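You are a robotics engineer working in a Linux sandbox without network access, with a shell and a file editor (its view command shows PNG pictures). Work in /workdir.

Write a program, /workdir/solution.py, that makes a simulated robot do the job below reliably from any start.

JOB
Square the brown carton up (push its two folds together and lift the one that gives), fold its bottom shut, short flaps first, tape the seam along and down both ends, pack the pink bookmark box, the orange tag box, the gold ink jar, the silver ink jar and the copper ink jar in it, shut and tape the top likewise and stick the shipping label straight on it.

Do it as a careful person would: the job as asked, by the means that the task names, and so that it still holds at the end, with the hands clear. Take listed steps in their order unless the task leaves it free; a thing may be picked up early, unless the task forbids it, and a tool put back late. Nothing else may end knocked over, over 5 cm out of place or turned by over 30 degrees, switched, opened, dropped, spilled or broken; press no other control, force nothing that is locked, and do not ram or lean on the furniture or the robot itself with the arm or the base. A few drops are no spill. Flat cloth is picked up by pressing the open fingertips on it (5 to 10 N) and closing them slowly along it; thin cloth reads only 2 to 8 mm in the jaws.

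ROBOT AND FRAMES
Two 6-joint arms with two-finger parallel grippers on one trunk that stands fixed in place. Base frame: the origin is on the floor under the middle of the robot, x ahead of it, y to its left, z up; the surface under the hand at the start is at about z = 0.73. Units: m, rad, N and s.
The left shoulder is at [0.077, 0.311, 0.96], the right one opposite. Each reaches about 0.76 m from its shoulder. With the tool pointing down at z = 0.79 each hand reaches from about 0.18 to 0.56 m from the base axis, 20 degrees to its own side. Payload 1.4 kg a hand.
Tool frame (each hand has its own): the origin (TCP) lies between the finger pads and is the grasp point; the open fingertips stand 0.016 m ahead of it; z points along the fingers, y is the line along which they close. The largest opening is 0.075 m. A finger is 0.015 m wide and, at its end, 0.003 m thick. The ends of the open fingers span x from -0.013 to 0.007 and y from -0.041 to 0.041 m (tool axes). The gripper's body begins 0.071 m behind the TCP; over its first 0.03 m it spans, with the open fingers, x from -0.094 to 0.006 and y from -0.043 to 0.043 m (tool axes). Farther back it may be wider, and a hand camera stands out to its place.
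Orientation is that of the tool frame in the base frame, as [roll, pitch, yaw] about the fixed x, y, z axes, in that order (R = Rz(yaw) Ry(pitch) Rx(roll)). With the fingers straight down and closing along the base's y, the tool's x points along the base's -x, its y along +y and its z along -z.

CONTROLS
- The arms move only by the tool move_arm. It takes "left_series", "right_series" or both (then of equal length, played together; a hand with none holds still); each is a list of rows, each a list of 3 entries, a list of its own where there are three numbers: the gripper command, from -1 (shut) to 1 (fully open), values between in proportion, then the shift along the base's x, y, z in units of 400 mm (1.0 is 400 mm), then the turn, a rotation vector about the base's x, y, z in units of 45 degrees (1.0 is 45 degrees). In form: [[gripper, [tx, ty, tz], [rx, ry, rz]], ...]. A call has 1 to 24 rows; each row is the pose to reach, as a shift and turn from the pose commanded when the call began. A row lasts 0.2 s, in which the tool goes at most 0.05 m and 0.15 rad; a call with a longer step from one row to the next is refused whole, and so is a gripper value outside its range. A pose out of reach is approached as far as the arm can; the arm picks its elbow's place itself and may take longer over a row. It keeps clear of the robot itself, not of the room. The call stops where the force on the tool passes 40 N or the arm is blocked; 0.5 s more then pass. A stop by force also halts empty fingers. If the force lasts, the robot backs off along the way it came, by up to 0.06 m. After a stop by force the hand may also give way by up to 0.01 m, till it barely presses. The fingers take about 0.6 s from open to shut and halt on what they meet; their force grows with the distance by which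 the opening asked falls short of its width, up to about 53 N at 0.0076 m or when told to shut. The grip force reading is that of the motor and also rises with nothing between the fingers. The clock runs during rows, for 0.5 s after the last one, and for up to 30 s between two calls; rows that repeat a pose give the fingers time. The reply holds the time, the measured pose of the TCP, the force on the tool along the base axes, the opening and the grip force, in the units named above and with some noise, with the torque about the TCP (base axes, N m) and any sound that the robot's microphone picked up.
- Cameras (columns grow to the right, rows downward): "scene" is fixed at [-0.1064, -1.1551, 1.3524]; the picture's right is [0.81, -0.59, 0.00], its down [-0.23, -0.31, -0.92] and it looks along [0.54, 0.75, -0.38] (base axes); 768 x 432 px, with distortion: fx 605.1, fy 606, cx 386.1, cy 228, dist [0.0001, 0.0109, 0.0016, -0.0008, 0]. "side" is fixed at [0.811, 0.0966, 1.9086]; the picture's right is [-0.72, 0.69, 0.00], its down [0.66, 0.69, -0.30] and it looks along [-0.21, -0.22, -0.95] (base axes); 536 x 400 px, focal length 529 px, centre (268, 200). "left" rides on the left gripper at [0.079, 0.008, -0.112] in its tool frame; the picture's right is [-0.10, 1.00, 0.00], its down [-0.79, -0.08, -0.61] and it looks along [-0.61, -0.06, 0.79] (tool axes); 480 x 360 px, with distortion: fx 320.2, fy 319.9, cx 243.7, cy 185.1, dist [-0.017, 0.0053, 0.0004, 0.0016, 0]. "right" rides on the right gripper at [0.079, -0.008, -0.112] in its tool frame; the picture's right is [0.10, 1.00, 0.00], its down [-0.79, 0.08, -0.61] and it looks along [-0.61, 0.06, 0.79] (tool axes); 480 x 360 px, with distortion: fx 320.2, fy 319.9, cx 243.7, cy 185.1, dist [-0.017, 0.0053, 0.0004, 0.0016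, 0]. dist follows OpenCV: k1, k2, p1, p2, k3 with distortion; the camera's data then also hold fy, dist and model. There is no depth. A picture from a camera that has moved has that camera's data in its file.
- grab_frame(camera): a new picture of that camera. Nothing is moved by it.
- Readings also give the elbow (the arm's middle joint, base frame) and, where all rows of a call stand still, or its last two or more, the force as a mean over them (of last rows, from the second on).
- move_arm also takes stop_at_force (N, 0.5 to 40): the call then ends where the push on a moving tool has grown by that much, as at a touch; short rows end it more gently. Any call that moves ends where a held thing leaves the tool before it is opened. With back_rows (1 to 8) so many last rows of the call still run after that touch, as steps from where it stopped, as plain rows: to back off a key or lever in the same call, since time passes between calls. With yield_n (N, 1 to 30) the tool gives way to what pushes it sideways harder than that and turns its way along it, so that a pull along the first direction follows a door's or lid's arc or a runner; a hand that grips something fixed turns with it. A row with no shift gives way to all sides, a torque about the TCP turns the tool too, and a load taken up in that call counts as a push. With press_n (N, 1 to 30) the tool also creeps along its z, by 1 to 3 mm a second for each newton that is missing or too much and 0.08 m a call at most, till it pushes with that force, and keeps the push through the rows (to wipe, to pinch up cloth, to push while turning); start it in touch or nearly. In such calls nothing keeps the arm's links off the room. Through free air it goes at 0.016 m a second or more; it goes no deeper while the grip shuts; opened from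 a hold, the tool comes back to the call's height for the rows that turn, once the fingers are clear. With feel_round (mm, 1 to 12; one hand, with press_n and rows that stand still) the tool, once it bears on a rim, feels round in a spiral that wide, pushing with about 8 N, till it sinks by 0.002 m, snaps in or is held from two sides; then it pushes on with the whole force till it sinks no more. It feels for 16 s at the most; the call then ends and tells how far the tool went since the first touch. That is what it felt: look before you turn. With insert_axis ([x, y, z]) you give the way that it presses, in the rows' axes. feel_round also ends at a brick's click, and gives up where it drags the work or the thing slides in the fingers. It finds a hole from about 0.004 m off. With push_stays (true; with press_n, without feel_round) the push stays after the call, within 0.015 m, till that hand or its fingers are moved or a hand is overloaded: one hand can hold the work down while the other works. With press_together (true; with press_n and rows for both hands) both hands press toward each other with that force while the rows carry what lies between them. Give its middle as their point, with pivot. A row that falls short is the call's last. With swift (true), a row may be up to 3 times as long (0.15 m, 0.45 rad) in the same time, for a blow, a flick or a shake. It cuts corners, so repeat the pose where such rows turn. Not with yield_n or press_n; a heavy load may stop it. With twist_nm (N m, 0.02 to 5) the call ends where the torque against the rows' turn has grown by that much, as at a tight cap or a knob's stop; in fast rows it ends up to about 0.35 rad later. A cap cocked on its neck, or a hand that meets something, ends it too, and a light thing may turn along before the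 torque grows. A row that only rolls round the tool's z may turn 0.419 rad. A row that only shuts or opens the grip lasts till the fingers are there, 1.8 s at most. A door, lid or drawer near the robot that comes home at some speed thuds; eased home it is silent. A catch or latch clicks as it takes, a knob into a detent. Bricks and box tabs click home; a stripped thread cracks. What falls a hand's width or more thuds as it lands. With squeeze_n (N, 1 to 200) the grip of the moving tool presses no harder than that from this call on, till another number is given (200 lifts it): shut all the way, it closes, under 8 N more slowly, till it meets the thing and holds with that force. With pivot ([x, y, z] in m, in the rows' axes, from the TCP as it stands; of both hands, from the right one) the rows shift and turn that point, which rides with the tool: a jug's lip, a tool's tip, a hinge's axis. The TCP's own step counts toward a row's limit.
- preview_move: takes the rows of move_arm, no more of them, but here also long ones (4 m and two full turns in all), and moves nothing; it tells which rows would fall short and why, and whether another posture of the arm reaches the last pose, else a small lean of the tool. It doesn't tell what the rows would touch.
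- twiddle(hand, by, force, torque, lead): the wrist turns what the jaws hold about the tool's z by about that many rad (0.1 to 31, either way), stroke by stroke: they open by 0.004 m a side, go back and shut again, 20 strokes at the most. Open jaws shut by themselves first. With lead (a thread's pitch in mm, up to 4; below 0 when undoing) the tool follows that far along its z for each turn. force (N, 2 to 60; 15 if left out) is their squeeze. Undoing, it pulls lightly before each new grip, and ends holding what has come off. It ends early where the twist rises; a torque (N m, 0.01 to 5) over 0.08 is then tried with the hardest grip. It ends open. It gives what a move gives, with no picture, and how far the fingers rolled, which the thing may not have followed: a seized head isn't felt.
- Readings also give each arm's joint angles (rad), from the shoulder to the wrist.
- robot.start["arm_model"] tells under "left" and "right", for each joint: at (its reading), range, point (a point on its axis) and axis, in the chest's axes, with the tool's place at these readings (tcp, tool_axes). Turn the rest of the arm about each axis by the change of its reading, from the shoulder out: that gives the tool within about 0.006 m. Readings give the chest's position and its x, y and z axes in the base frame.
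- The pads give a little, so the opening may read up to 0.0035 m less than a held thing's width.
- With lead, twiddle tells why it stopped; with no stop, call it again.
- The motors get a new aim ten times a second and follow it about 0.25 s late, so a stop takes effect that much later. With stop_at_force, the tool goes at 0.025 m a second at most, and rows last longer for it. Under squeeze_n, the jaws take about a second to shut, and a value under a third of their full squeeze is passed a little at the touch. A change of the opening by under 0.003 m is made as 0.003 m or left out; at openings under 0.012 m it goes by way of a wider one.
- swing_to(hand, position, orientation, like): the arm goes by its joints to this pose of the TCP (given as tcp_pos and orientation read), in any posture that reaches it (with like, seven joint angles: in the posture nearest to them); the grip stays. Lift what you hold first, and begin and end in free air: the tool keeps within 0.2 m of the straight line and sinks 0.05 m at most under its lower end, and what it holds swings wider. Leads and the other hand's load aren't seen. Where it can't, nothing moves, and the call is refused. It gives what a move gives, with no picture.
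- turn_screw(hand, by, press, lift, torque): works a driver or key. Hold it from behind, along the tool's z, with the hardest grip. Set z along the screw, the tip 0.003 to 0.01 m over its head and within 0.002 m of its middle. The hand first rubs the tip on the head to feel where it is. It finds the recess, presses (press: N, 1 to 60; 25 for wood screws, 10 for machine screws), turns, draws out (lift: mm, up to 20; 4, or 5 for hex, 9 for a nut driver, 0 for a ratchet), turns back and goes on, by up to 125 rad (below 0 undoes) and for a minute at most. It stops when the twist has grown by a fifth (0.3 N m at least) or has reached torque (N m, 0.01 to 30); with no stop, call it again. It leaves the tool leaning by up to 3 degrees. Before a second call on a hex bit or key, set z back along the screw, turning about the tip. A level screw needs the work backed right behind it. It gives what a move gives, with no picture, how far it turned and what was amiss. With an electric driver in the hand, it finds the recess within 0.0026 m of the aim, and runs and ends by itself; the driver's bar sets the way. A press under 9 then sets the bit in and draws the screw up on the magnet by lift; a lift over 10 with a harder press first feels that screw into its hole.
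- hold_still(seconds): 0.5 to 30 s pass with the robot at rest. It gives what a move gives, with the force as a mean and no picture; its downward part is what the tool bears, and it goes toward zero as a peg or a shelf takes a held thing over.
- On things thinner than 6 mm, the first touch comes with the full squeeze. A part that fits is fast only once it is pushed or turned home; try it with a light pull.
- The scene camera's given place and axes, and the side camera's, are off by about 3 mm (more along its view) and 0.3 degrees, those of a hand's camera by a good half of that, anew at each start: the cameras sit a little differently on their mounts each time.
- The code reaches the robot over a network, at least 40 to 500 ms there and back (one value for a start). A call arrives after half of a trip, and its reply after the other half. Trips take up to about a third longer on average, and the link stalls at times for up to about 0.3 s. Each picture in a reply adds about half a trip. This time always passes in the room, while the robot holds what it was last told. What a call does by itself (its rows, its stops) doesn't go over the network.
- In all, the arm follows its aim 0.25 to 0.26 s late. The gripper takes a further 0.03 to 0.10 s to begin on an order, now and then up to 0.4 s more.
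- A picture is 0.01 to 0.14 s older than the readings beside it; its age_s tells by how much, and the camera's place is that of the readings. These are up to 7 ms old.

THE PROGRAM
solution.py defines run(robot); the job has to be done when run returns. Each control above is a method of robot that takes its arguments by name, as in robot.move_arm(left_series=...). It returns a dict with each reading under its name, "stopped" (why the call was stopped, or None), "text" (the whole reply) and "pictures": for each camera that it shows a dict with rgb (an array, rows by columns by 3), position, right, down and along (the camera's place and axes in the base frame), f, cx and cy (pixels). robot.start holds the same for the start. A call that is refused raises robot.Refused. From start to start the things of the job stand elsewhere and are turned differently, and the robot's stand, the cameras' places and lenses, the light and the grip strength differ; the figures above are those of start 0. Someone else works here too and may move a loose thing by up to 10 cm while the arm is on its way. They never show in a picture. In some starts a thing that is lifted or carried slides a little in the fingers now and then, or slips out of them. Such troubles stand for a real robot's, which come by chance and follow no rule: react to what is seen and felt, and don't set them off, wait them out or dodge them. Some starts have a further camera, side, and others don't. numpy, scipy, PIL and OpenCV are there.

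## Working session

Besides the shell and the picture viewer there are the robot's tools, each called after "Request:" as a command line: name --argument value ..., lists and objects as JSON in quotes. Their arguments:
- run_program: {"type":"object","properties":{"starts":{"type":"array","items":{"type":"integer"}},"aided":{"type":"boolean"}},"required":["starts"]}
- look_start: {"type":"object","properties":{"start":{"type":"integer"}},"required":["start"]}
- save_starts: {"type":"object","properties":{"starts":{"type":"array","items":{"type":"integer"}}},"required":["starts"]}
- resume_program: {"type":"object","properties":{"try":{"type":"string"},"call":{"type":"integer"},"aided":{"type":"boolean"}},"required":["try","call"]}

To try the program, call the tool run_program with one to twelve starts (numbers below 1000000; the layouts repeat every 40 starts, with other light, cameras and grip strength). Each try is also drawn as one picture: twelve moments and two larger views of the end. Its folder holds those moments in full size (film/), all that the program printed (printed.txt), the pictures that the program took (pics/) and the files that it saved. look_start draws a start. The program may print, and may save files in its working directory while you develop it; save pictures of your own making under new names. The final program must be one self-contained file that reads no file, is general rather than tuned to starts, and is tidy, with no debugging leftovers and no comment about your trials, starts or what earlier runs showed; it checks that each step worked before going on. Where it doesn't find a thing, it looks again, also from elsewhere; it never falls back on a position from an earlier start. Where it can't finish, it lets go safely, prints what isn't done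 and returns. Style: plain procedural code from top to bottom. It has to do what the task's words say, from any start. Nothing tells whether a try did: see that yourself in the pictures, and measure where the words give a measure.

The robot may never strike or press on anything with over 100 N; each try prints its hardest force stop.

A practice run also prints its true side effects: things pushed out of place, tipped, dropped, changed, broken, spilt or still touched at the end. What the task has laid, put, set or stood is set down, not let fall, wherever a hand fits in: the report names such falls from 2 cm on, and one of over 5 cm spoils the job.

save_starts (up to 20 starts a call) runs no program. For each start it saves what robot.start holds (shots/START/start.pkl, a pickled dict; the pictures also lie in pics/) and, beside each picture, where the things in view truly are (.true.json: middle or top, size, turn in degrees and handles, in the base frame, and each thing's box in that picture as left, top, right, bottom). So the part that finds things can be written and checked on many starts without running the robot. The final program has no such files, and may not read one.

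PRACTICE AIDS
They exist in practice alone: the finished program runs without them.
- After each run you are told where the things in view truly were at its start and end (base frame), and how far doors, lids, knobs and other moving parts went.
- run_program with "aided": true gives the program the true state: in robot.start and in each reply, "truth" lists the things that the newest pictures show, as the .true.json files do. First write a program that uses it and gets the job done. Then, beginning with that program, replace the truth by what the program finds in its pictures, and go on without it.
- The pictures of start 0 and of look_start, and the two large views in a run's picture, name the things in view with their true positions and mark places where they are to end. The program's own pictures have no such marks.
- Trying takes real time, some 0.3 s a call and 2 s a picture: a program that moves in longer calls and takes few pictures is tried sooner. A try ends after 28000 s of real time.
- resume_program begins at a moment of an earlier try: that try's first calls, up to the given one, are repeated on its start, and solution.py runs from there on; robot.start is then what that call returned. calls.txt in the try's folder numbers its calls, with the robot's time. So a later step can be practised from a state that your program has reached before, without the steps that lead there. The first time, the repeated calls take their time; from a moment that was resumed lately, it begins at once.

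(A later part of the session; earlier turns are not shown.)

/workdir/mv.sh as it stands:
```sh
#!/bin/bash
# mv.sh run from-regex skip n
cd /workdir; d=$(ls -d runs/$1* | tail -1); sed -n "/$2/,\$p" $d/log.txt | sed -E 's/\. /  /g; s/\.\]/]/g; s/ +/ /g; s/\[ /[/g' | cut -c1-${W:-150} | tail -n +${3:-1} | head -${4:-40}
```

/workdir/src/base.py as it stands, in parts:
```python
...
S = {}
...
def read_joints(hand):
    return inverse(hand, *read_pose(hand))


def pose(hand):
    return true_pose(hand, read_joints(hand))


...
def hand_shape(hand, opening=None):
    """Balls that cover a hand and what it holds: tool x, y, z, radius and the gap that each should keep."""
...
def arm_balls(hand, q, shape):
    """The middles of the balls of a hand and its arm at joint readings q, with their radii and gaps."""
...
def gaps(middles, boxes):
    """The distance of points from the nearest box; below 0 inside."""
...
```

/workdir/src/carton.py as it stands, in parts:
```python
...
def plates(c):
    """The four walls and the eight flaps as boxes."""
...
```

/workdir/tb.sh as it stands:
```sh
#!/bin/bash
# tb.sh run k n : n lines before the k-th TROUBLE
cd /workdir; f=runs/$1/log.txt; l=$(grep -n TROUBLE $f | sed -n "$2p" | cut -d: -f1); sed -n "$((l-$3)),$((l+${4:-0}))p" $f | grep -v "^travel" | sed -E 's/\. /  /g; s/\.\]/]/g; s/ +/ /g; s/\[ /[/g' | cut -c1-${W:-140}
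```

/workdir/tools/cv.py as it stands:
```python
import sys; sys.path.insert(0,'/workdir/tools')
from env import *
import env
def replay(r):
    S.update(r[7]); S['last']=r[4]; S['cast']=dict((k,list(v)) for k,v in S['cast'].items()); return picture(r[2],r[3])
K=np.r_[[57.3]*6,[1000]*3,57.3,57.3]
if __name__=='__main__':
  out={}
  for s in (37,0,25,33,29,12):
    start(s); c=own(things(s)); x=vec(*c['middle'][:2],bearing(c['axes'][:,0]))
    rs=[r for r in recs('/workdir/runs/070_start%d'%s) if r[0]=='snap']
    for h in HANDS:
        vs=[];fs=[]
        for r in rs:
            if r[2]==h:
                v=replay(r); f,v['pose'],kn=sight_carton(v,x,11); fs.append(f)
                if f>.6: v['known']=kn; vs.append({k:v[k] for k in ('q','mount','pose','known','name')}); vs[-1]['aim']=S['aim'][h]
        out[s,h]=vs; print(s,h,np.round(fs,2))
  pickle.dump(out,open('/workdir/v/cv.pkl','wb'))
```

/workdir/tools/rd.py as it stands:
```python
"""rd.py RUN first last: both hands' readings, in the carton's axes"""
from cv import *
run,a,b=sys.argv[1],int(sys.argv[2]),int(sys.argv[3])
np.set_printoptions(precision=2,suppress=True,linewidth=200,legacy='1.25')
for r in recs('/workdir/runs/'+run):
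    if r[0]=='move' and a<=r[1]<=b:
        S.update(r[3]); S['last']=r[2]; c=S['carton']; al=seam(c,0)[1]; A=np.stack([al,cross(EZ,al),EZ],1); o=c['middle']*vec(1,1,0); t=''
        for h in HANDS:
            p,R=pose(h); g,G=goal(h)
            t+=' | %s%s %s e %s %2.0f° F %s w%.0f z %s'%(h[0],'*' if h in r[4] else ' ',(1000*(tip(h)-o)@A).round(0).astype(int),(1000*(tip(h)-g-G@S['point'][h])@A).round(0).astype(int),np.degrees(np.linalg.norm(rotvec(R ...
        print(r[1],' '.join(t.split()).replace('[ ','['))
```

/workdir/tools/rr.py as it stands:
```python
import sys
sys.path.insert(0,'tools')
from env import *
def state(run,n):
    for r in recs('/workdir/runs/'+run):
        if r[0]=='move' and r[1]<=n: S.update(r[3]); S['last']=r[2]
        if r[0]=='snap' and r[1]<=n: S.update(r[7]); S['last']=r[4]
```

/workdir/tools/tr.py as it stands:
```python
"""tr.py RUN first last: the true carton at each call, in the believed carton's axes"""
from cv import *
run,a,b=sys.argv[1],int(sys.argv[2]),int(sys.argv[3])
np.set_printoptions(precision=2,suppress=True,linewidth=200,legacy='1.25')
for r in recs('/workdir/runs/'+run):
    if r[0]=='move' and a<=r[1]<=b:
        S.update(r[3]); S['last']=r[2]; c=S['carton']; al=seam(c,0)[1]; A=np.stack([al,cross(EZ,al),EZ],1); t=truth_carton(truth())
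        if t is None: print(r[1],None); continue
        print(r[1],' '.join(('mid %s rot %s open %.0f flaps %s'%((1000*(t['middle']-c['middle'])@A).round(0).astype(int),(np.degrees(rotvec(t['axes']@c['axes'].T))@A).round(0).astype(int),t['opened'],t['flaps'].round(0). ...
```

```bash
cd /workdir && python3 tools/tr.py 123_start355 220 232 | cut -c1-90; python3 tools/rd.py 123_start355 220 232;  python3 tools/tr.py 123_start352 205 212 | cut -c1-90; python3 tools/rd.py 123_start352 205 212; ls runs/123_start355/ runs/123_start355/film | head -30
```

```text
220 mid [-5 7 -1] rot [0 0 0] open 90 flaps [ 0 96 -1 93 0 0 0 0]  rx [ 0.1 -0.9 -0.4] lx 
221 mid [-5 7 -1] rot [0 0 0] open 90 flaps [ 0 96 -1 93 0 0 0 0]  rx [ 0.1 -0.9 -0.4] lx 
222 mid [-7 11 7] rot [6 0 2] open 89 flaps [ 52 101 -1 93 0 0 -11 0]  rx [ 0.1 -0.9 -0.4]
223 mid [-6 2 -1] rot [0 0 4] open 87 flaps [43 96 -3 93 0 0 9 0]  rx [ 0.1 -0.9 -0.4] lx 
224 mid [-6 0 -2] rot [0 0 4] open 87 flaps [44 96 -4 93 0 0 10 0]  rx [ 0.1 -0.9 -0.4] lx
225 mid [-6 -1 -1] rot [0 0 4] open 87 flaps [43 97 -3 93 0 0 10 0]  rx [ 0.1 -0.9 -0.4] l
226 mid [-6 -1 -1] rot [0 0 5] open 87 flaps [43 97 -2 93 0 0 9 0]  rx [ 0.1 -0.9 -0.4] lx
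227 mid [-7 0 -1] rot [0 0 5] open 88 flaps [53 98 -2 93 0 0 8 0]  rx [ 0.1 -0.9 -0.4] lx 
228 mid [-7 0 -1] rot [0 0 5] open 88 flaps [54 98 -2 93 0 0 8 0]  rx [ 0.1 -0.9 -0.4] lx 
229 mid [-7 -1 -1] rot [0 0 6] open 87 flaps [52 98 -2 93 0 0 7 0]  rx [ 0.1 -0.9 -0.4] lx
230 mid [-7 -1 -1] rot [0 0 6] open 87 flaps [51 98 -2 93 0 0 7 0]  rx [ 0.1 -0.9 -0.4] lx
231 mid [-7 -1 -1] rot [0 0 6] open 87 flaps [61 98 -2 93 0 0 7 0]  rx [ 0.1 -0.9 -0.4] lx
232 mid [-7 -1 -1] rot [0 0 6] open 87 flaps [65 98 -2 93 0 0 7 0]  rx [ 0.1 -0.9 -0.4] lx
220 | l* [-76 84 969] e [1 7 1] 1° F [0 1 2] w40 z [0.9 0. -0.4] | r [67 -24 899] e [4 0 0] 0° F [-1 -1 4] w50 z [0.2 0.4 -0.9]
221 | l* [-75 82 970] e [3 6 2] 1° F [-1 0 4] w3 z [0.9 0. -0.4] | r [66 -24 899] e [3 0 0] 0° F [-1 -2 2] w50 z [0.2 0.4 -0.9]
222 | l* [-77 21 954] e [0 -1 23] 10° F [-8 1 20] w4 z [0.9 0.4 -0.1] | r [63 -21 899] e [0 2 1] 1° F [0 -4 8] w50 z [0.2 0.4 -0.9]
223 | l* [-77 27 956] e [3 1 28] 8° F [-2 1 9] w11 z [0.9 0.3 -0.1] | r [63 -24 898] e [0 0 -1] 1° F [0 0 4] w50 z [0.2 0.4 -0.9]
224 | l* [-76 25 953] e [4 -2 24] 6° F [-7 2 14] w11 z [0.9 0.3 -0.1] | r [63 -25 897] e [0 -1 -1] 1° F [0 -2 4] w50 z [0.2 0.4 -0.9]
225 | l* [-74 26 957] e [6 0 29] 8° F [0 1 2] w12 z [0.9 0.3 -0.1] | r [64 -26 898] e [1 -3 -1] 1° F [-1 0 2] w50 z [0.2 0.4 -0.9]
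226 | l [-75 27 959] e [-1 1 2] 1° F [-1 1 2] w12 z [0.9 0.4 -0.1] | r* [63 -25 897] e [0 -2 -2] 1° F [1 2 4] w50 z [0.2 0.4 -0.9]
227 | l* [-76 29 934] e [3 3 8] 2° F [0 1 6] w19 z [0.9 0.3 -0.2] | r [62 -23 897] e [-1 0 -2] 1° F [0 1 4] w50 z [0.2 0.4 -0.9]
228 | l* [-78 29 931] e [2 3 5] 1° F [-1 4 8] w19 z [0.9 0.3 -0.2] | r [62 -24 897] e [-1 0 -2] 2° F [0 0 3] w50 z [0.2 0.4 -0.9]
229 | l* [-77 30 935] e [3 4 9] 3° F [-1 1 1] w19 z [0.9 0.3 -0.2] | r [63 -23 897] e [0 0 -1] 1° F [-1 0 2] w50 z [0.2 0.4 -0.9]
230 | l [-78 31 936] e [0 1 1] 0° F [-2 1 2] w19 z [0.9 0.3 -0.2] | r* [62 -23 897] e [-1 1 -2] 1° F [1 0 3] w50 z [0.2 0.4 -0.9]
231 | l* [-77 27 927] e [3 2 3] 1° F [0 1 5] w28 z [0.9 0.2 -0.3] | r [62 -23 896] e [-1 1 -2] 1° F [0 -1 4] w50 z [0.2 0.4 -0.9]
232 | l* [-78 23 925] e [2 -2 1] 1° F [2 1 6] w27 z [0.9 0.2 -0.3] | r [62 -23 896] e [-1 0 -2] 1° F [-1 0 3] w50 z [0.2 0.4 -0.9]
205 mid [-4 11 -1] rot [0 0 1] open 88 flaps [ 0 94 -1 92 0 0 0 0]  rx [ 0.1 -0.9 -0.4] lx
206 mid [-4 11 -1] rot [0 0 1] open 88 flaps [ 1 94 -1 92 0 0 0 0]  rx [ 0.1 -0.9 -0.4] lx
207 mid [-5 10 -1] rot [0 0 0] open 89 flaps [68 95 -1 92 0 0 0 0]  rx [ 0.1 -0.9 -0.4] lx
208 mid [-5 10 -1] rot [0 0 0] open 89 flaps [78 95 -1 92 0 0 0 0]  rx [ 0.1 -0.9 -0.4] lx
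209 mid [-5 9 -1] rot [0 0 0] open 89 flaps [80 96 -1 92 0 0 0 0]  rx [ 0.1 -0.9 -0.4] lx 
210 mid [-5 9 -1] rot [0 0 0] open 89 flaps [79 96 -1 92 0 0 0 0]  rx [ 0.1 -0.9 -0.4] lx 
211 mid [-5 9 -1] rot [0 0 0] open 90 flaps [77 96 -1 92 0 0 0 0]  rx [ 0.1 -0.9 -0.4] lx 
212 mid [-6 9 -1] rot [0 0 0] open 90 flaps [78 96 -1 92 0 0 0 0]  rx [ 0.1 -0.9 -0.4] lx 
205 | l* [-78 83 970] e [0 7 2] 2° F [1 0 2] w40 z [0.9 0. -0.3] | r [62 -18 897] e [2 1 -2] 0° F [0 -2 2] w50 z [0.2 0.4 -0.9]
206 | l* [-77 84 970] e [0 8 2] 2° F [-1 -1 3] w2 z [1. 0. -0.3] | r [62 -18 897] e [2 1 -2] 0° F [0 -1 3] w50 z [0.2 0.4 -0.9]
207 | l* [-79 20 929] e [-1 -1 -2] 1° F [1 1 6] w2 z [1. 0.3 -0.1] | r [61 -20 896] e [1 -1 -3] 0° F [0 -1 3] w50 z [0.2 0.4 -0.9]
208 | l* [-81 24 918] e [-1 -2 -10] 2° F [3 0 4] w13 z [1. 0.3 -0.2] | r [61 -20 896] e [1 -1 -3] 1° F [0 -1 3] w50 z [0.2 0.4 -0.9]
209 | l* [-82 26 917] e [-2 0 -11] 2° F [2 0 2] w10 z [0.9 0.3 -0.2] | r [61 -21 896] e [0 -2 -3] 1° F [-1 0 3] w50 z [0.2 0.4 -0.9]
210 | l* [-82 26 918] e [-2 0 -10] 1° F [1 0 3] w10 z [0.9 0.3 -0.2] | r [60 -21 895] e [0 -2 -3] 1° F [-1 0 3] w50 z [0.2 0.4 -0.9]
211 | l* [-82 28 919] e [-2 2 -7] 2° F [1 1 3] w19 z [0.9 0.2 -0.2] | r [60 -21 895] e [0 -2 -3] 1° F [0 0 2] w50 z [0.2 0.4 -0.9]
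212 | l* [-82 24 919] e [-2 -1 -8] 1° F [1 1 2] w19 z [0.9 0.2 -0.2] | r [60 -21 895] e [0 -2 -3] 1° F [0 -2 3] w50 z [0.2 0.4 -0.9]
runs/123_start355/:
calls.txt
film
film.png
log.txt
pics
printed.txt
rec.pkl
solution.py

runs/123_start355/film:
00_0s.png
01_115s.png
02_264s.png
03_512s.png
04_704s.png
05_866s.png
06_1066s.png
07_1189s.png
08_1309s.png
09_1422s.png
10_1566s.png
11_1794s.png
```

```bash
cd /workdir && for a in "357" "358" "359"; do n=$(grep TROUBLE runs/123_start$a/log.txt | grep -n "get round" | cut -d: -f1); for k in $n; do echo == $a $k; W=150 ./tb.sh 123_start$a $k 7; done; done; echo; W=150 ./tb.sh 123_start361 3 22; grep TROUBLE runs/123_start352/log.txt
```

```text
== 357 1
 #576 r [550 45 806] e [-0 1 1] F [-6 -5 -1] w60.9/0 
 jar copper [0.5423 0.0433 0 ] sure 1.43 ERR -6 2 0
 #578 r [539 41 774] e [-3 -3 -9] F [4 2 0] w60.9/0 
 #579 r [541 41 775] e [-2 -2 -8] F [4 3 -0] w60.9/0 
 #580 r [541 43 776] e [-1 -1 -7] F [6 4 -1] w60.9/0 
 #581 r [541 43 780] e [-1 -0 -3] F [-1 -0 -2] w60.9/0 
 #582 r [546 49 769] e [4 5 14] F [2 1 2] w60.9/0 
TROUBLE 582 the fingers do not get round the copper ink jar
== 358 1
 #426 r [547 -40 789] e [2 -0 1] F [0 1 1] w75.0/0 
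 fit pink [0.5249 -0.0425 0.5595] found 0.83 doubt 2.6 [('right', 609)] ERR -1 -1 1
 #428 r [538 -43 760] e [-2 -1 -6] F [4 2 1] w75.0/0 
 #429 r [537 -44 756] e [-3 -2 -10] F [6 4 -1] w75.0/0 
 #430 r [538 -46 761] e [-2 -3 -5] F [-0 1 -2] w75.0/0 
 #431 r [538 -41 766] e [-1 1 -0] F [-0 -0 -2] w75.0/0 
 #432 r [545 -36 755] e [6 6 17] F [0 1 1] w75.0/0 
TROUBLE 432 the fingers do not get round the pink bookmark box
== 358 3
 #546 r [516 102 794] e [-2 -1 -3] F [-2 -2 1] w74.8/0 
 #547 r [516 101 795] e [-2 -1 -2] F [5 2 1] w74.8/0 
 #548 r [521 89 770] e [2 -5 -5] F [4 2 -1] w74.8/0 
 #549 r [519 94 770] e [0 -1 -5] F [4 1 -1] w74.8/0 
 #550 r [518 94 771] e [-0 -0 -4] F [5 2 -1] w74.8/0 
 #551 r [517 95 771] e [-1 1 -4] F [5 3 -2] w74.8/0 
 #552 r [519 97 760] e [0 3 13] F [0 -0 1] w74.8/0 
TROUBLE 552 the fingers do not get round the orange tag box
== 359 1
 #450 r [561 -86 779] e [-3 -3 -9] F [5 2 -0] w75.0/0 
 fit pink [0.5453 -0.0769 -14.4016] found 0.84 doubt 2.4 [('right', 728)] ERR 3 -2 1
 #452 r [557 -80 760] e [-3 0 -6] F [4 2 -0] w75.0/0 
 #453 r [557 -82 759] e [-3 -1 -7] F [2 2 -2] w75.0/0 
 #454 r [557 -82 760] e [-3 -1 -6] F [-0 -0 -2] w75.0/0 
 #455 r [562 -79 770] e [2 2 4] F [-0 0 -2] w75.0/0 
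 #456 r [566 -77 753] e [6 4 15] F [-2 1 2] w75.0/0 
TROUBLE 456 the fingers do not get round the pink bookmark box

 #297 l [344 34 1023] e [-3 2 -6] F [0 -2 0] w0.0/46 
 see #299 0 ['sc', 'le'] found 0.89 [431 -187 857] yaw -39 open 91 [25 79 -1 96 0 0 2 1] ERR [4 3 1] rot [-0 0 0] open -1 flaps [24 80 -1 92 0 0 1 -0]
 #300 l [384 356 988] e [-1 -1 -2] F [-2 -1 -2] w0.0/46 
round cost 0.0 [0]
 #301 r [427 -142 1004] e [0 3 -3] F [1 -1 2] w34.9/0 
 #302 r [427 -146 1005] e [-0 -1 -3] F [0 0 -2] w34.9/0 
 #303 r [455 -133 952] e [-1 2 -1] F [-0 1 2] w34.9/0 
 #304 r [455 -133 949] e [-1 2 -3] F [-1 1 3] w3.1/20 
 #305 r [477 -149 967] e [-0 3 -3] F [-2 -4 -2] w3.1/19 
 #306 r [482 -149 959] e [4 4 10] F [-2 2 6] w3.2/18 
 #307 r [480 -150 952] e [2 2 2] F [0 2 2] w35.5/0 
 #308 r [447 -159 1008] e [-0 -2 0] F [1 -2 -2] w35.3/0 
aim left 0.1 [0.18 -0.74 -0.65] 0.44
 #309 l [401 24 1038] e [-2 -1 -0] F [-3 1 -0] w0.0/46 
 see #311 0 ['sc', 'le'] found 0.80 [453 -196 857] yaw -45 open 91 [23 76 -1 96 -1 -0 -1 -0] ERR [4 1 1] rot [-0 -0 1] open -1 flaps [21 76 -1 92 0 0 
 #312 l [385 358 988] e [-0 0 -2] F [3 -0 1] w0.0/46 
tuck 0 cost 671.0 [540 602 602 671 149 0 290 0]
TROUBLE 312 the left arm finds no free way
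TROUBLE 439 the orange tag box does not go down
```

```bash
cd /workdir && W=150 ./tb.sh 123_start352 1 9; for r in 366 352; do grep -n -E "MARK shutting and taping the top|MARK taking the label" runs/123_start$r/log.txt; done; n=$(grep "MARK shutting and taping the top" runs/123_start366/log.txt | awk '{print $NF}'); python3 tools/tr.py 123_start366 $((n-12)) $((n+20)) | cut -c1-50;  W=150 ./mv.sh 123_start366 'MARK shutting and taping the top' -0 26
```

```text
 see #431 0 ['sc'] found 0.76 [424 -219 783] yaw 132 open 89 [90 90 90 90 1 2 -0 -0] ERR [-4 -7 0] rot [0 -0 1] open 0 flaps [90 90 90 90 1 0 -1 -0]
 #432 r [432 -263 933] e [-2 3 -5] F [-0 -1 -2] w53.8/24 
 #433 r [434 -267 937] e [0 -1 -1] F [-0 1 -2] w53.8/25 
 #434 r [436 -268 907] e [3 -2 3] F [0 2 1] w53.8/24 
 #435 r [438 -265 858] e [5 1 4] F [-4 -1 -1] w53.8/25 
 #436 r [432 -266 854] e [-2 -0 1] F [-4 -1 -2] w53.8/25 
 #437 r [440 -267 813] e [7 -1 10] F [-1 -0 6] w53.8/24 
 #438 r [430 -268 777] e [-3 -3 7] F [0 -1 7] w53.8/25 
 #439 r [431 -269 775] e [-2 -3 24] F [-2 -2 15] w53.8/25 
TROUBLE 439 the orange tag box does not go down
1322:MARK shutting and taping the top 884
1347:MARK taking the label 901
1138:MARK shutting and taping the top 779
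1165:MARK taking the label 798
872 mid [ 2 -1 0] rot [0 0 0] open 90 flaps [90 90
875 mid [ 3 -2 0] rot [0 0 0] open 90 flaps [90 90
877 mid [ 3 -1 0] rot [0 0 0] open 90 flaps [90 90
878 mid [ 3 -1 0] rot [0 0 0] open 90 flaps [90 90
880 mid [ 3 -1 -1] rot [0 0 0] open 90 flaps [90 9
881 mid [ 3 -1 0] rot [0 0 0] open 90 flaps [90 90
883 mid [ 3 -1 -1] rot [0 0 0] open 90 flaps [90 9
884 mid [ 3 -1 -1] rot [0 0 0] open 90 flaps [90 9
885 mid [ 3 -1 -1] rot [0 0 0] open 90 flaps [90 9
886 mid [ 3 -1 -1] rot [0 0 0] open 90 flaps [90 9
888 mid [ 3 -1 -1] rot [0 0 0] open 90 flaps [90 9
889 mid [ 4 -2 0] rot [0 0 0] open 90 flaps [90 90
890 mid [ 5 -1 0] rot [ 0 0 -1] open 90 flaps [90 
891 mid [8 6 0] rot [ 0 0 -5] open 90 flaps [90 90
892 mid [8 6 0] rot [ 0 0 -5] open 90 flaps [90 90
893 mid [8 6 0] rot [ 0 0 -5] open 90 flaps [90 90
894 mid [8 6 0] rot [ 0 0 -5] open 90 flaps [90 90
895 mid [13 17 0] rot [ 0 0 -12] open 90 flaps [90
896 mid [13 17 0] rot [ 0 0 -12] open 90 flaps [90
897 mid [14 17 0] rot [ 0 0 -12] open 90 flaps [90
898 mid [15 19 0] rot [ 0 0 -13] open 90 flaps [90
899 mid [15 19 0] rot [ 0 0 -13] open 90 flaps [90
900 mid [15 19 0] rot [ 0 0 -13] open 90 flaps [90
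901 mid [15 19 0] rot [ 0 0 -13] open 90 flaps [90
902 mid [15 19 -1] rot [ 0 0 -13] open 90 flaps [9tail: invalid number of lines: ‘+-0’
```

```bash
cd /workdir && cat src/gun.py
```

```text
# ---------------------------------------------------------------- the tape gun

ROLLER, ROLLER_RADIUS = vec(0.104, -0.051, 0), 0.012
GUN_BALLS = np.array([[0, 0, 0, 0.056], [0.104, -0.051, 0.013, 0.014], [0.104, -0.051, -0.013, 0.014], [0.08, -0.035, 0, 0.024]]
                     + [[x, -0.025, 0, 0.018] for x in (-0.125, -0.15, -0.175)])


def lying_gun(x):
    """The gun's frame: the roll's middle, x along the handle to the nose, z along the roll's axis."""
    return placed(x, TABLE + 0.029)


def gun_hold(side, slant, tilt=0):
    """The tool's pose on the handle, in the gun's frame; its camera is toward the nose where side is 1."""
    return tip_at(vec(-0.08, -0.025, 0) - 0.016 * rot(EX, tilt) @ EZ, rot(EX, tilt) @ rot(EY, -slant) @ frame(-EZ, side * EX))


def gun_at(roller, toward, lean):
    """The gun in use: its handle leans from upright by lean, toward the end where the tape is torn off."""
    G = rot(cross(toward, EZ), lean) @ np.stack([-EZ, toward, cross(toward, EZ)], 1)
    return roller - G @ ROLLER, G


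def beyond(outer, inner):
    """The frame in which inner is the pose that outer is in the base frame."""
    R = outer[1] @ inner[1].T
    return outer[0] - R @ inner[0], R


def grasp_gun(side, slant, tilt=0):
    """Takes the gun by its handle and lifts it a little, unless it has been moved. Taken with a tilt, it comes to lie square in the fingers."""
    open_to('right', 0.05)
    travel('right', shifted(within(lying_gun(S['at']['gun']), gun_hold(side, slant, tilt)), 0.055 * EZ))
    settle('right', tries=1)
    if not recheck('gun', 'right'):
        return False
    start = within(lying_gun(S['at']['gun']), gun_hold(side, slant, tilt))
    must(room('right', *shifted(start, 0.055 * EZ)) > 0.05, 'the tape gun is out of reach')
    go('right', shifted(start, 0.015 * EZ), step=0.02)
    go('right', start, step=0.005)
    settle('right', tries=1)
    must(0.015 < grip('right', 0, rows=5, squeeze_n=200) < 0.028 + abs(tilt) / 4000, 'the fingers missed the tape gun')
    S['hold'], S['taken']['right'] = beyond((np.zeros(3), np.eye(3)), gun_hold(side, slant)), ('gun', start)
    S['held']['right'] = np.c_[S['hold'][0] + GUN_BALLS[:, :3] @ S['hold'][1].T, GUN_BALLS[:, 3]]
    S['load']['right'] = np.r_[S['hold'][0] + S['hold'][1] @ vec(-0.01, -0.015, 0), 4.5]
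    S['things'].pop('gun')
    must(go('right', shifted(start, (0.04 + abs(tilt) / 1000) * EZ), step=0.015), 'the tape gun slipped from the fingers')
    return True


def drop_gun(x):
    """Lays the gun down at a place and turn."""
    end = beyond(lying_gun(x), S['hold'])
    travel('right', shifted(end, 0.04 * EZ))
    go('right', shifted(end, 0.012 * EZ), step=0.02)
    S['load']['right'] = np.zeros(4)
    go('right', end, step=0.004)
    grip('right', 0.05)
    let_off('right')
    go('right', shifted(end, 0.055 * EZ))
    note('gun', x)


def taping_room(x):
    """How far the joints stay from their ends when the gun is lifted from a place with the hold for taping."""
    return room('right', *shifted(within(lying_gun(x), gun_hold(1, 22)), 0.055 * EZ))


def shift_gun(x):
    """Brings the gun to a place and turn, unless it lies about there; where no one hold will do for the whole turn, in stages."""
    if 'gun' not in S['things']:
        seek('gun', [picture(name) for name in S['fixed']])
    for _ in range(6):
        now, boxes, ways = S['at']['gun'], obstacles('gun')[1:], []
        turn = wrap(x[2] - now[2])
        if np.linalg.norm((now - x)[:2]) < 0.02 and abs(turn) < 8 and (taping_room(now) > 0.1 or x is S['home']):
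            return
        for extra, rest in [(0, 0)] + [(15 + abs(rest) / 10, rest) for rest in range(-120, 121, 20) if 0 < abs(rest) < abs(turn) - 10]:
            there = lying_gun(x - rest * EZ)
            if not rest or (gaps(there[0] + GUN_BALLS[:, :3] @ there[1].T, boxes) - GUN_BALLS[:, 3]).min() > 0.02:
                for hold in [(side, slant, tilt) for side in (-1, 1) for slant in (-30, -15, 0, 12, 22, 32, 45) for tilt in range(-30, 31, 10)]:
                    ends = within(lying_gun(now), gun_hold(*hold)), within(there, gun_hold(*hold[:2]))
                    ways.append((extra + abs(hold[1] - 22) / 30 + abs(hold[2]) / 3, [shifted(end, rise * EZ) + (hold, rest) for end in ends for rise in (0.005, 0.055)]))
        way, cost = easiest('right', ways, boxes, 0.05)
        log('shift gun', 'cost %.1f' % cost, way[0][2:])
        if cost > 80:
            del S['things']['gun']
            raise Trouble('the tape gun is out of reach')
        if grasp_gun(*way[0][2]):
            drop_gun(x - way[0][3] * EZ)
            recheck('gun', 'right')
    raise Trouble('the tape gun does not come to lie where it should')


def gun_rest():
    """Where the gun lies between its uses, so that it can be taken the right way round for taping."""
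    places = [vec(max(0.45 - nearer, S['edge'] + 0.08), min(-0.56 + nearer, bench()[0][1] - 0.31), 45) for nearer in np.arange(0, 0.07, 0.01)]
    return max(places, key=lambda x: min(taping_room(x), 0.3))


def roller_to(place, lean, force, **kw):
    along = seam(S['carton'], 0)[1]
    if not go('right', beyond(gun_at(place, along, lean), S['hold']) + (force,), **kw):
        raise Trouble('the tape gun was stopped')
    return tip('right') - place


def roll_face(start, ahead, into, stations):
    """Rolls along a face of the carton through stations of distance, lean and force. Gives the start anew, on the face as it was felt."""
    for gone, lean, force in stations:
        sunk = roller_to(start + gone * ahead, lean, force * into, step=0.012) @ into
        log('     off %.0f' % (1000 * gone), (1000 * (tip('right') - start - gone * ahead) @ shaft(S['carton'])[0]).round(0))
        must(sunk < 0.025, 'the tape gun has left the carton')
        start = start + np.sign(sunk) * np.clip(abs(sunk) - 0.003, 0, 0.008) * into
    return start


def round_edge(edge, ahead, into, lean, force, fall, clear):
    """Creeps on till the roller sinks round an edge by fall, or is clear of it, and gives the start on the next face.
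    Close to the edge it presses only with this force, since the soft arm leaps round it and a long leap tears the tape."""
    for gone in np.arange(-0.018, 0.036, 0.0045):
        close = (tip('right') - edge) @ ahead > -0.015
        sunk = roller_to(edge + gone * ahead, lean, (force if close else 4.5) * into, step=0.012) @ into
        past = (tip('right') - edge) @ ahead
        log('     edge %.0f past %.0f sunk %.0f' % (1000 * gone, 1000 * past, 1000 * sunk), close)
        if sunk > fall or past > clear:
            return edge + past * ahead + ROLLER_RADIUS * into
    raise Trouble('the tape gun did not come round the carton\'s edge')


def tape(end):
    """One stroke: up the far wall, along the seam and down the near wall, where the tape is torn off."""
    must(grasp_gun(1, 22) or grasp_gun(1, 22), 'the tape gun keeps moving')
    middle, along = seam(S['carton'], end)
    S['point']['right'] = S['hold'][0] + S['hold'][1] @ ROLLER
    across = cross(EZ, along)
    start = middle + (LONG / 2 + CARD + ROLLER_RADIUS) * along + 0.004 * across - 0.055 * EZ
    travel('right', beyond(gun_at(vec(*gun_rest()[:2], TABLE + 0.05) + 0.06 * EY, heading(-95), -5), S['hold']))
    travel('right', beyond(gun_at(start + 0.05 * along + 0.005 * EZ, along, -5), S['hold']))
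    roller_to(start + 0.03 * along - 0.006 * EZ, -10, 0 * EZ, step=0.02)
    settle('right', tries=1)
    roller_to(start + 0.01 * along - 0.004 * EZ, -10, 0 * EZ, step=0.008, rest=0)
    start = roll_face(start, EZ, -along, [(0.004, -10, 5), (0.019, -10, 5)])
    S['heard'] = ''
    start = roll_face(start, EZ, -along, [(0.031, -10, 5)])
    start = round_edge(start + 0.055 * EZ, EZ, -along, -9, 2.2, 0.015, 0.015)
    start = roll_face(start + 0.003 * across, -along, -EZ, [(0.007, -3, 5), (0.016, 0, 8), (0.035, 8, 8), (0.07, 10, 8), (0.113, 12, 8)])
    lift_off('left', 0.03 * EZ - 0.01 * along)
    stroke = [beyond(gun_at(middle - s * along + z * EZ, along, lean), S['hold']) for s, z, lean in ((0, 0.012, 12), (0.06, 0.012, 32), (0.12, 0.012, 50), (0.13, -0.06, 54))]
    bear('left', [middle + s * along + 0.058 * across for s in (-0.045, -0.03, -0.015)], 16, [joints('right', *pose) for pose in stroke])
    mark('steady')
    start = roll_face(start, -along, -EZ, [(0.143, 23, 8), (0.173, 35, 8), (0.198, 45, 7)])
    start = round_edge(start - (LONG + 0.005) * along - 0.004 * across, -along, -EZ, 47, 4, 0.007, 1)
    torn, trailing = 'snap' in S['heard'], 0
    for depth, lean in ((0.009, 50), (0.015, 53), (0.025, 54), (0.037, 54), (0.05, 54)):
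        place = start - (depth + trailing) * EZ
        miss = roller_to(place, lean, 5 * along, step=0.012)
        trailing = np.clip(miss[2] - 0.003, 0, 0.015)
        must(max(miss @ along, miss[2]) < 0.025, 'the tape gun did not come round the carton\'s edge')
        log('     near', depth, (1000 * miss @ shaft(S['carton'])[0]).round(0), 'F', (S['last']['right_wrist_force'] @ shaft(S['carton'])[0]).round(0))
    roller_to(place - 0.004 * along, 54, 0 * EZ, rest=0)
    go('right', shifted(goal('right'), 0.015 * EZ - 0.046 * along), step=0.008)
    go('right', shifted(goal('right'), 0.09 * EZ))
    lift_off('left')
    S['point']['right'] = TIP
    log('heard', S['heard'].replace('None', ''))
    park('left')
    drop_gun(gun_rest())
    must(not torn, 'the tape tore')


def tape_shows(view, at, along, across):
    """Whether a strip as wide as the tape stands out by its hue near a place on the carton; None where the view does not show that place."""
    points = at + np.arange(-24, 25)[:, None] * 0.002 * across + vec(-0.004, 0, 0.004)[:, None, None] * along
    if not in_sight(view, points[1], []).all():
        return None
    hue = sample(view['hues'], pixels(view, points)[0]).mean(0) * vec(1.3, 0.7)
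    rises = np.array([[(hue[m + side * np.arange(5, 10)] - hue[m + side * np.arange(14, 19)]).mean(0) for m in range(18, 31)] for side in (-1, 1)])
    return bool((rises[0] * rises[1]).sum(1).max() > 0.07 ** 2)


def check_tape(end):
    """Looks at the seam and at both ends of the carton, each with the nearer hand."""
    (middle, along), views = seam(S['carton'], end), [picture('scene')]
    across = cross(EZ, along)
    for hand, out in (('right', along), ('left', -along)):
        open_to(hand, 0.075)
        aim_camera(hand, middle + LONG / 2 * out - 0.02 * EZ, -out - 0.8 * EZ, 0.27)
        views.append(picture(hand))
        park(hand)
        wall = [tape_shows(views[-1], middle + (LONG / 2 + CARD) * out - depth * EZ, EZ, across) for depth in (0.018, 0.032)]
        log('  tape wall', hand, wall)
        must(False not in wall, 'the tape does not run down both ends')
    top = [[tape_shows(view, middle + s * along, along, across) for view in views] for s in np.linspace(-0.09, 0.09, 7)]
    log('  tape top', top)
    must(sum(False in spot[:2] and True not in spot for spot in top) < 3, 'the tape does not cover the seam')


def seal(end):
    """Folds the end that is up shut and tapes it."""
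    folded = [k for k in 4 * end + np.array([0, 2, 1, 3]) if S['carton']['flaps'][k] >= 25]
    if folded:
        view_carton(folded)
    shift_gun(gun_rest())
    stand(end, 1.2)
    fold_flaps(end)
    mark('shut')
    tape(end)
    view_carton()
    check_tape(end)
```

```bash
cd /workdir && sed -n 1322,1400p runs/123_start366/log.txt | sed -E 's/\. /  /g; s/\.\]/]/g; s/ +/ /g; s/\[ /[/g' | cut -c1-150; cat > /tmp/t4.py <<'E'
exec(open('tools/rr.py').read())
for n in (889,890,891,895,898):
    state('123_start366',n); q=read_joints('left'); m,r,g=arm_balls('left',q,hand_shape('left')); d=gaps(m,plates(S['carton']))-r
    print(n,np.degrees(q).round(),d.argmin(),len(d),d.min().round(3),m[d.argmin()].round(3), pose('left')[1][:,0].round(2),pose('left')[1][:,2].round(2))
print(S['carton']['middle'],S['at']['label'])
E
python3 /tmp/t4.py
```

```text
MARK shutting and taping the top 884
STEP taking the label 884 1669.7
travel right 0.038 [0.068 0.068]
 #885 r [358 -441 989] e [-1 -1 -1] F [1 -1 1] w74.8/0 
aim left 1.0 [0.15 -0.24 -0.96] 0.34
travel left 0.005 [0.068 0.035]
 #886 l [559 19 936] e [-1 -3 3] F [-6 4 -2] w0.0/22 
 fit label [0.6015 -0.0183 7.3232] found 0.84 doubt 2.1 [('left', 911)] ERR -1 1 0
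 fit label [0.6084 -0.0053 -51.4101] found 0.20 doubt 2.3 [('left', 907)] ERR 6 14 -58
 fit label [0.6006 -0.0078 -16.5708] found 0.18 doubt 2.6 [('left', 915)] ERR -1 11 -24
label cost 2.6 [0.766 -0.6428 0 ] [0.6428 0.766 0 ]
travel left 0.002 [0.035 0.011]
 #888 l [564 7 901] e [47 36 96] F [1 0 2] w20.0/0 
 #889 l [516 -30 804] e [-1 -1 -1] F [-1 2 1] w20.0/0 
 #890 l [517 -29 805] e [0 0 0] F [-1 2 2] w0.0/40 
 #891 l [538 -25 808] e [1 1 3] F [-3 3 3] w42.2/0 
 #892 l [537 -29 808] e [-0 -2 3] F [-3 4 5] w42.1/0 
 #893 l [539 -25 807] e [1 1 2] F [-3 3 3] w42.2/0 
 #894 l [536 -27 801] e [-1 -1 -4] F [-2 2 2] w42.2/0 
 #895 l [566 -23 802] e [-1 0 -3] F [-4 3 2] w42.2/0 
 #896 l [567 -21 804] e [0 1 -1] F [-2 2 0] w42.3/0 
 #897 l [567 -22 804] e [0 0 -1] F [-1 2 -0] w42.3/1 
 #898 l [568 -23 805] e [1 -0 0] F [-2 1 0] w0.3/52 
 #899 l [504 -27 805] e [-3 4 -15] F [2 -0 -0] w0.3/52 
 #900 l [456 -35 867] e [-1 2 -8] F [2 -1 -2] w0.3/52 
MARK taking the label 901
STEP laying the label on 901 1700.5
aim right 0.0 [0.28 0.32 -0.91] 0.36
travel right 0.038 [0.068 0.068]
 #902 r [365 -276 968] e [-2 -0 1] F [0 1 1] w0.0/40 
 see #904 0 ['sc', 'ri'] found 0.72 [456 -194 783] yaw 116 open 90 [90 90 90 90 90 90 90 90] ERR [-0 1 1] rot [-0 0 -0] open 0 flaps [90 90 90 90 90 9
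travel right 0.038 [0.068 0.068]
 #905 r [358 -439 989] e [-1 1 -1] F [-1 -0 -2] w0.0/40 
travel left 0.007 [0.013 0.038]
 #906 l [465 -151 919] e [-0 -0 3] F [-4 1 2] w0.3/52 
 #907 l [464 -151 918] e [-1 -1 3] F [-4 3 1] w0.3/52 
 #908 l [465 -150 912] e [-0 0 -3] F [-5 2 1] w0.3/52 
 #909 l [467 -151 914] e [2 -0 -1] F [-1 1 -1] w0.3/52 
aim right 0.6 [0.19 0.1 -0.98] 0.255
travel right 0.017 [0.068 0.047]
 #910 r [439 -270 990] e [-11 -91 -8] F [-4 -2 -1] w75.0/0 
 #911 r [450 -180 997] e [-1 -0 -2] F [-3 -3 -1] w75.0/0 
 hanging share 0.78 askew 0
MARK over 913
 #914 l [470 -154 883] e [3 0 3] F [-4 2 2] w0.3/52 
 #915 l [470 -153 863] e [3 0 2] F [-4 2 2] w0.3/52 
 #916 l [467 -151 845] e [2 1 -2] F [-1 1 -2] w0.3/52 
 #917 l [467 -151 839] e [2 -1 -0] F [-0 0 -1] w0.3/52 
 #918 l [467 -151 839] e [2 -0 -1] F [0 -0 -2] w0.3/52 
bear right cost 0.0
travel right 0.0 [0.061 0.028]
 #919 r [461 -198 884] e [-29 1 13] F [-4 -1 1] w0.0/37 
 #920 r [490 -200 872] e [1 -0 0] F [-5 -1 -1] w0.0/37 
 #921 r [488 -200 841] e [-2 -0 1] F [1 0 1] w0.0/38 
 #922 r [486 -201 834] e [-3 -1 -2] F [1 -2 10] w0.0/38 
 #923 l [467 -151 841] e [2 -1 -4] F [0 -1 -1] w12.2/0 
TROUBLE 923 a pose is out of the left arm's reach
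 #924 r [486 -201 834] e [-3 -1 -2] F [2 -0 9] w0.0/37 
 #925 r [482 -198 902] e [2 1 2] F [-0 0 0] w0.0/37 
 #926 r [480 -199 909] e [-1 1 -2] F [0 -0 -2] w0.0/38 
 #927 l [467 -153 847] e [1 -2 3] F [0 -0 -1] w27.2/0 
 #928 l [479 -104 874] e [0 1 -2] F [0 0 2] w27.2/0 
 #929 l [477 -103 873] e [-2 2 -13] F [3 -2 -3] w27.2/0 
travel left 0.006 [0.026 0.068]
 #930 l [559 192 927] e [174 -165 -63] F [2 -1 0] w27.2/0 
 #931 l [384 358 989] e [-1 0 -1] F [3 -0 1] w27.2/0 
travel right 0.024 [0.054 0.068]
 #932 r [358 -439 990] e [-1 1 -0] F [2 -0 2] w0.0/37 
STEP laying the label on 932 1765.4
TROUBLE 932 the label is not in the fingers
 #933 r [359 -439 990] e [-0 0 -0] F [2 -1 1] w0.0/38 
 #934 r [359 -439 1018] e [0 0 -2] F [-2 1 -3] w0.0/38 
 #935 l [383 358 988] e [-2 1 -2] F [2 -1 1] w42.2/0 
 #936 l [384 359 1018] e [-1 1 -2] F [-3 -1 -2] w42.2/0 
travel left 0.038 [0.068 0.068]
 #937 l [383 358 988] e [-2 1 -2] F [3 -0 2] w42.2/0 
travel right 0.038 [0.068 0.068]
 #938 r [358 -439 988] e [-2 1 -2] F [2 -1 1] w0.0/38 
STEP laying the label on 938 1773.1
889 [-44.  58. 119. -78.  11.  78.] 50 96 0.011 [ 0.413 -0.05   0.792] [ 0.53  0.84 -0.13] [ 0.82 -0.54 -0.16]
890 [-44.  58. 119. -78.  12.  77.] 50 96 0.011 [ 0.417 -0.05   0.804] [ 0.52  0.84 -0.14] [ 0.83 -0.54 -0.16]
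891 [-42.  59. 115. -76.   9.  77.] 69 96 0.007 [ 0.411 -0.038  0.835] [ 0.52  0.84 -0.14] [ 0.83 -0.54 -0.15]
895 [-39.  61. 110. -72.   6.  79.] 68 96 0.011 [ 0.433 -0.036  0.8  ] [ 0.53  0.84 -0.13] [ 0.82 -0.55 -0.17]
898 [-39.  61. 109. -72.   6.  78.] 68 96 0.011 [ 0.435 -0.037  0.803] [ 0.52  0.84 -0.14] [ 0.83 -0.54 -0.16]
[ 0.432 -0.196  0.783] [ 0.601 -0.018  7.323]
```

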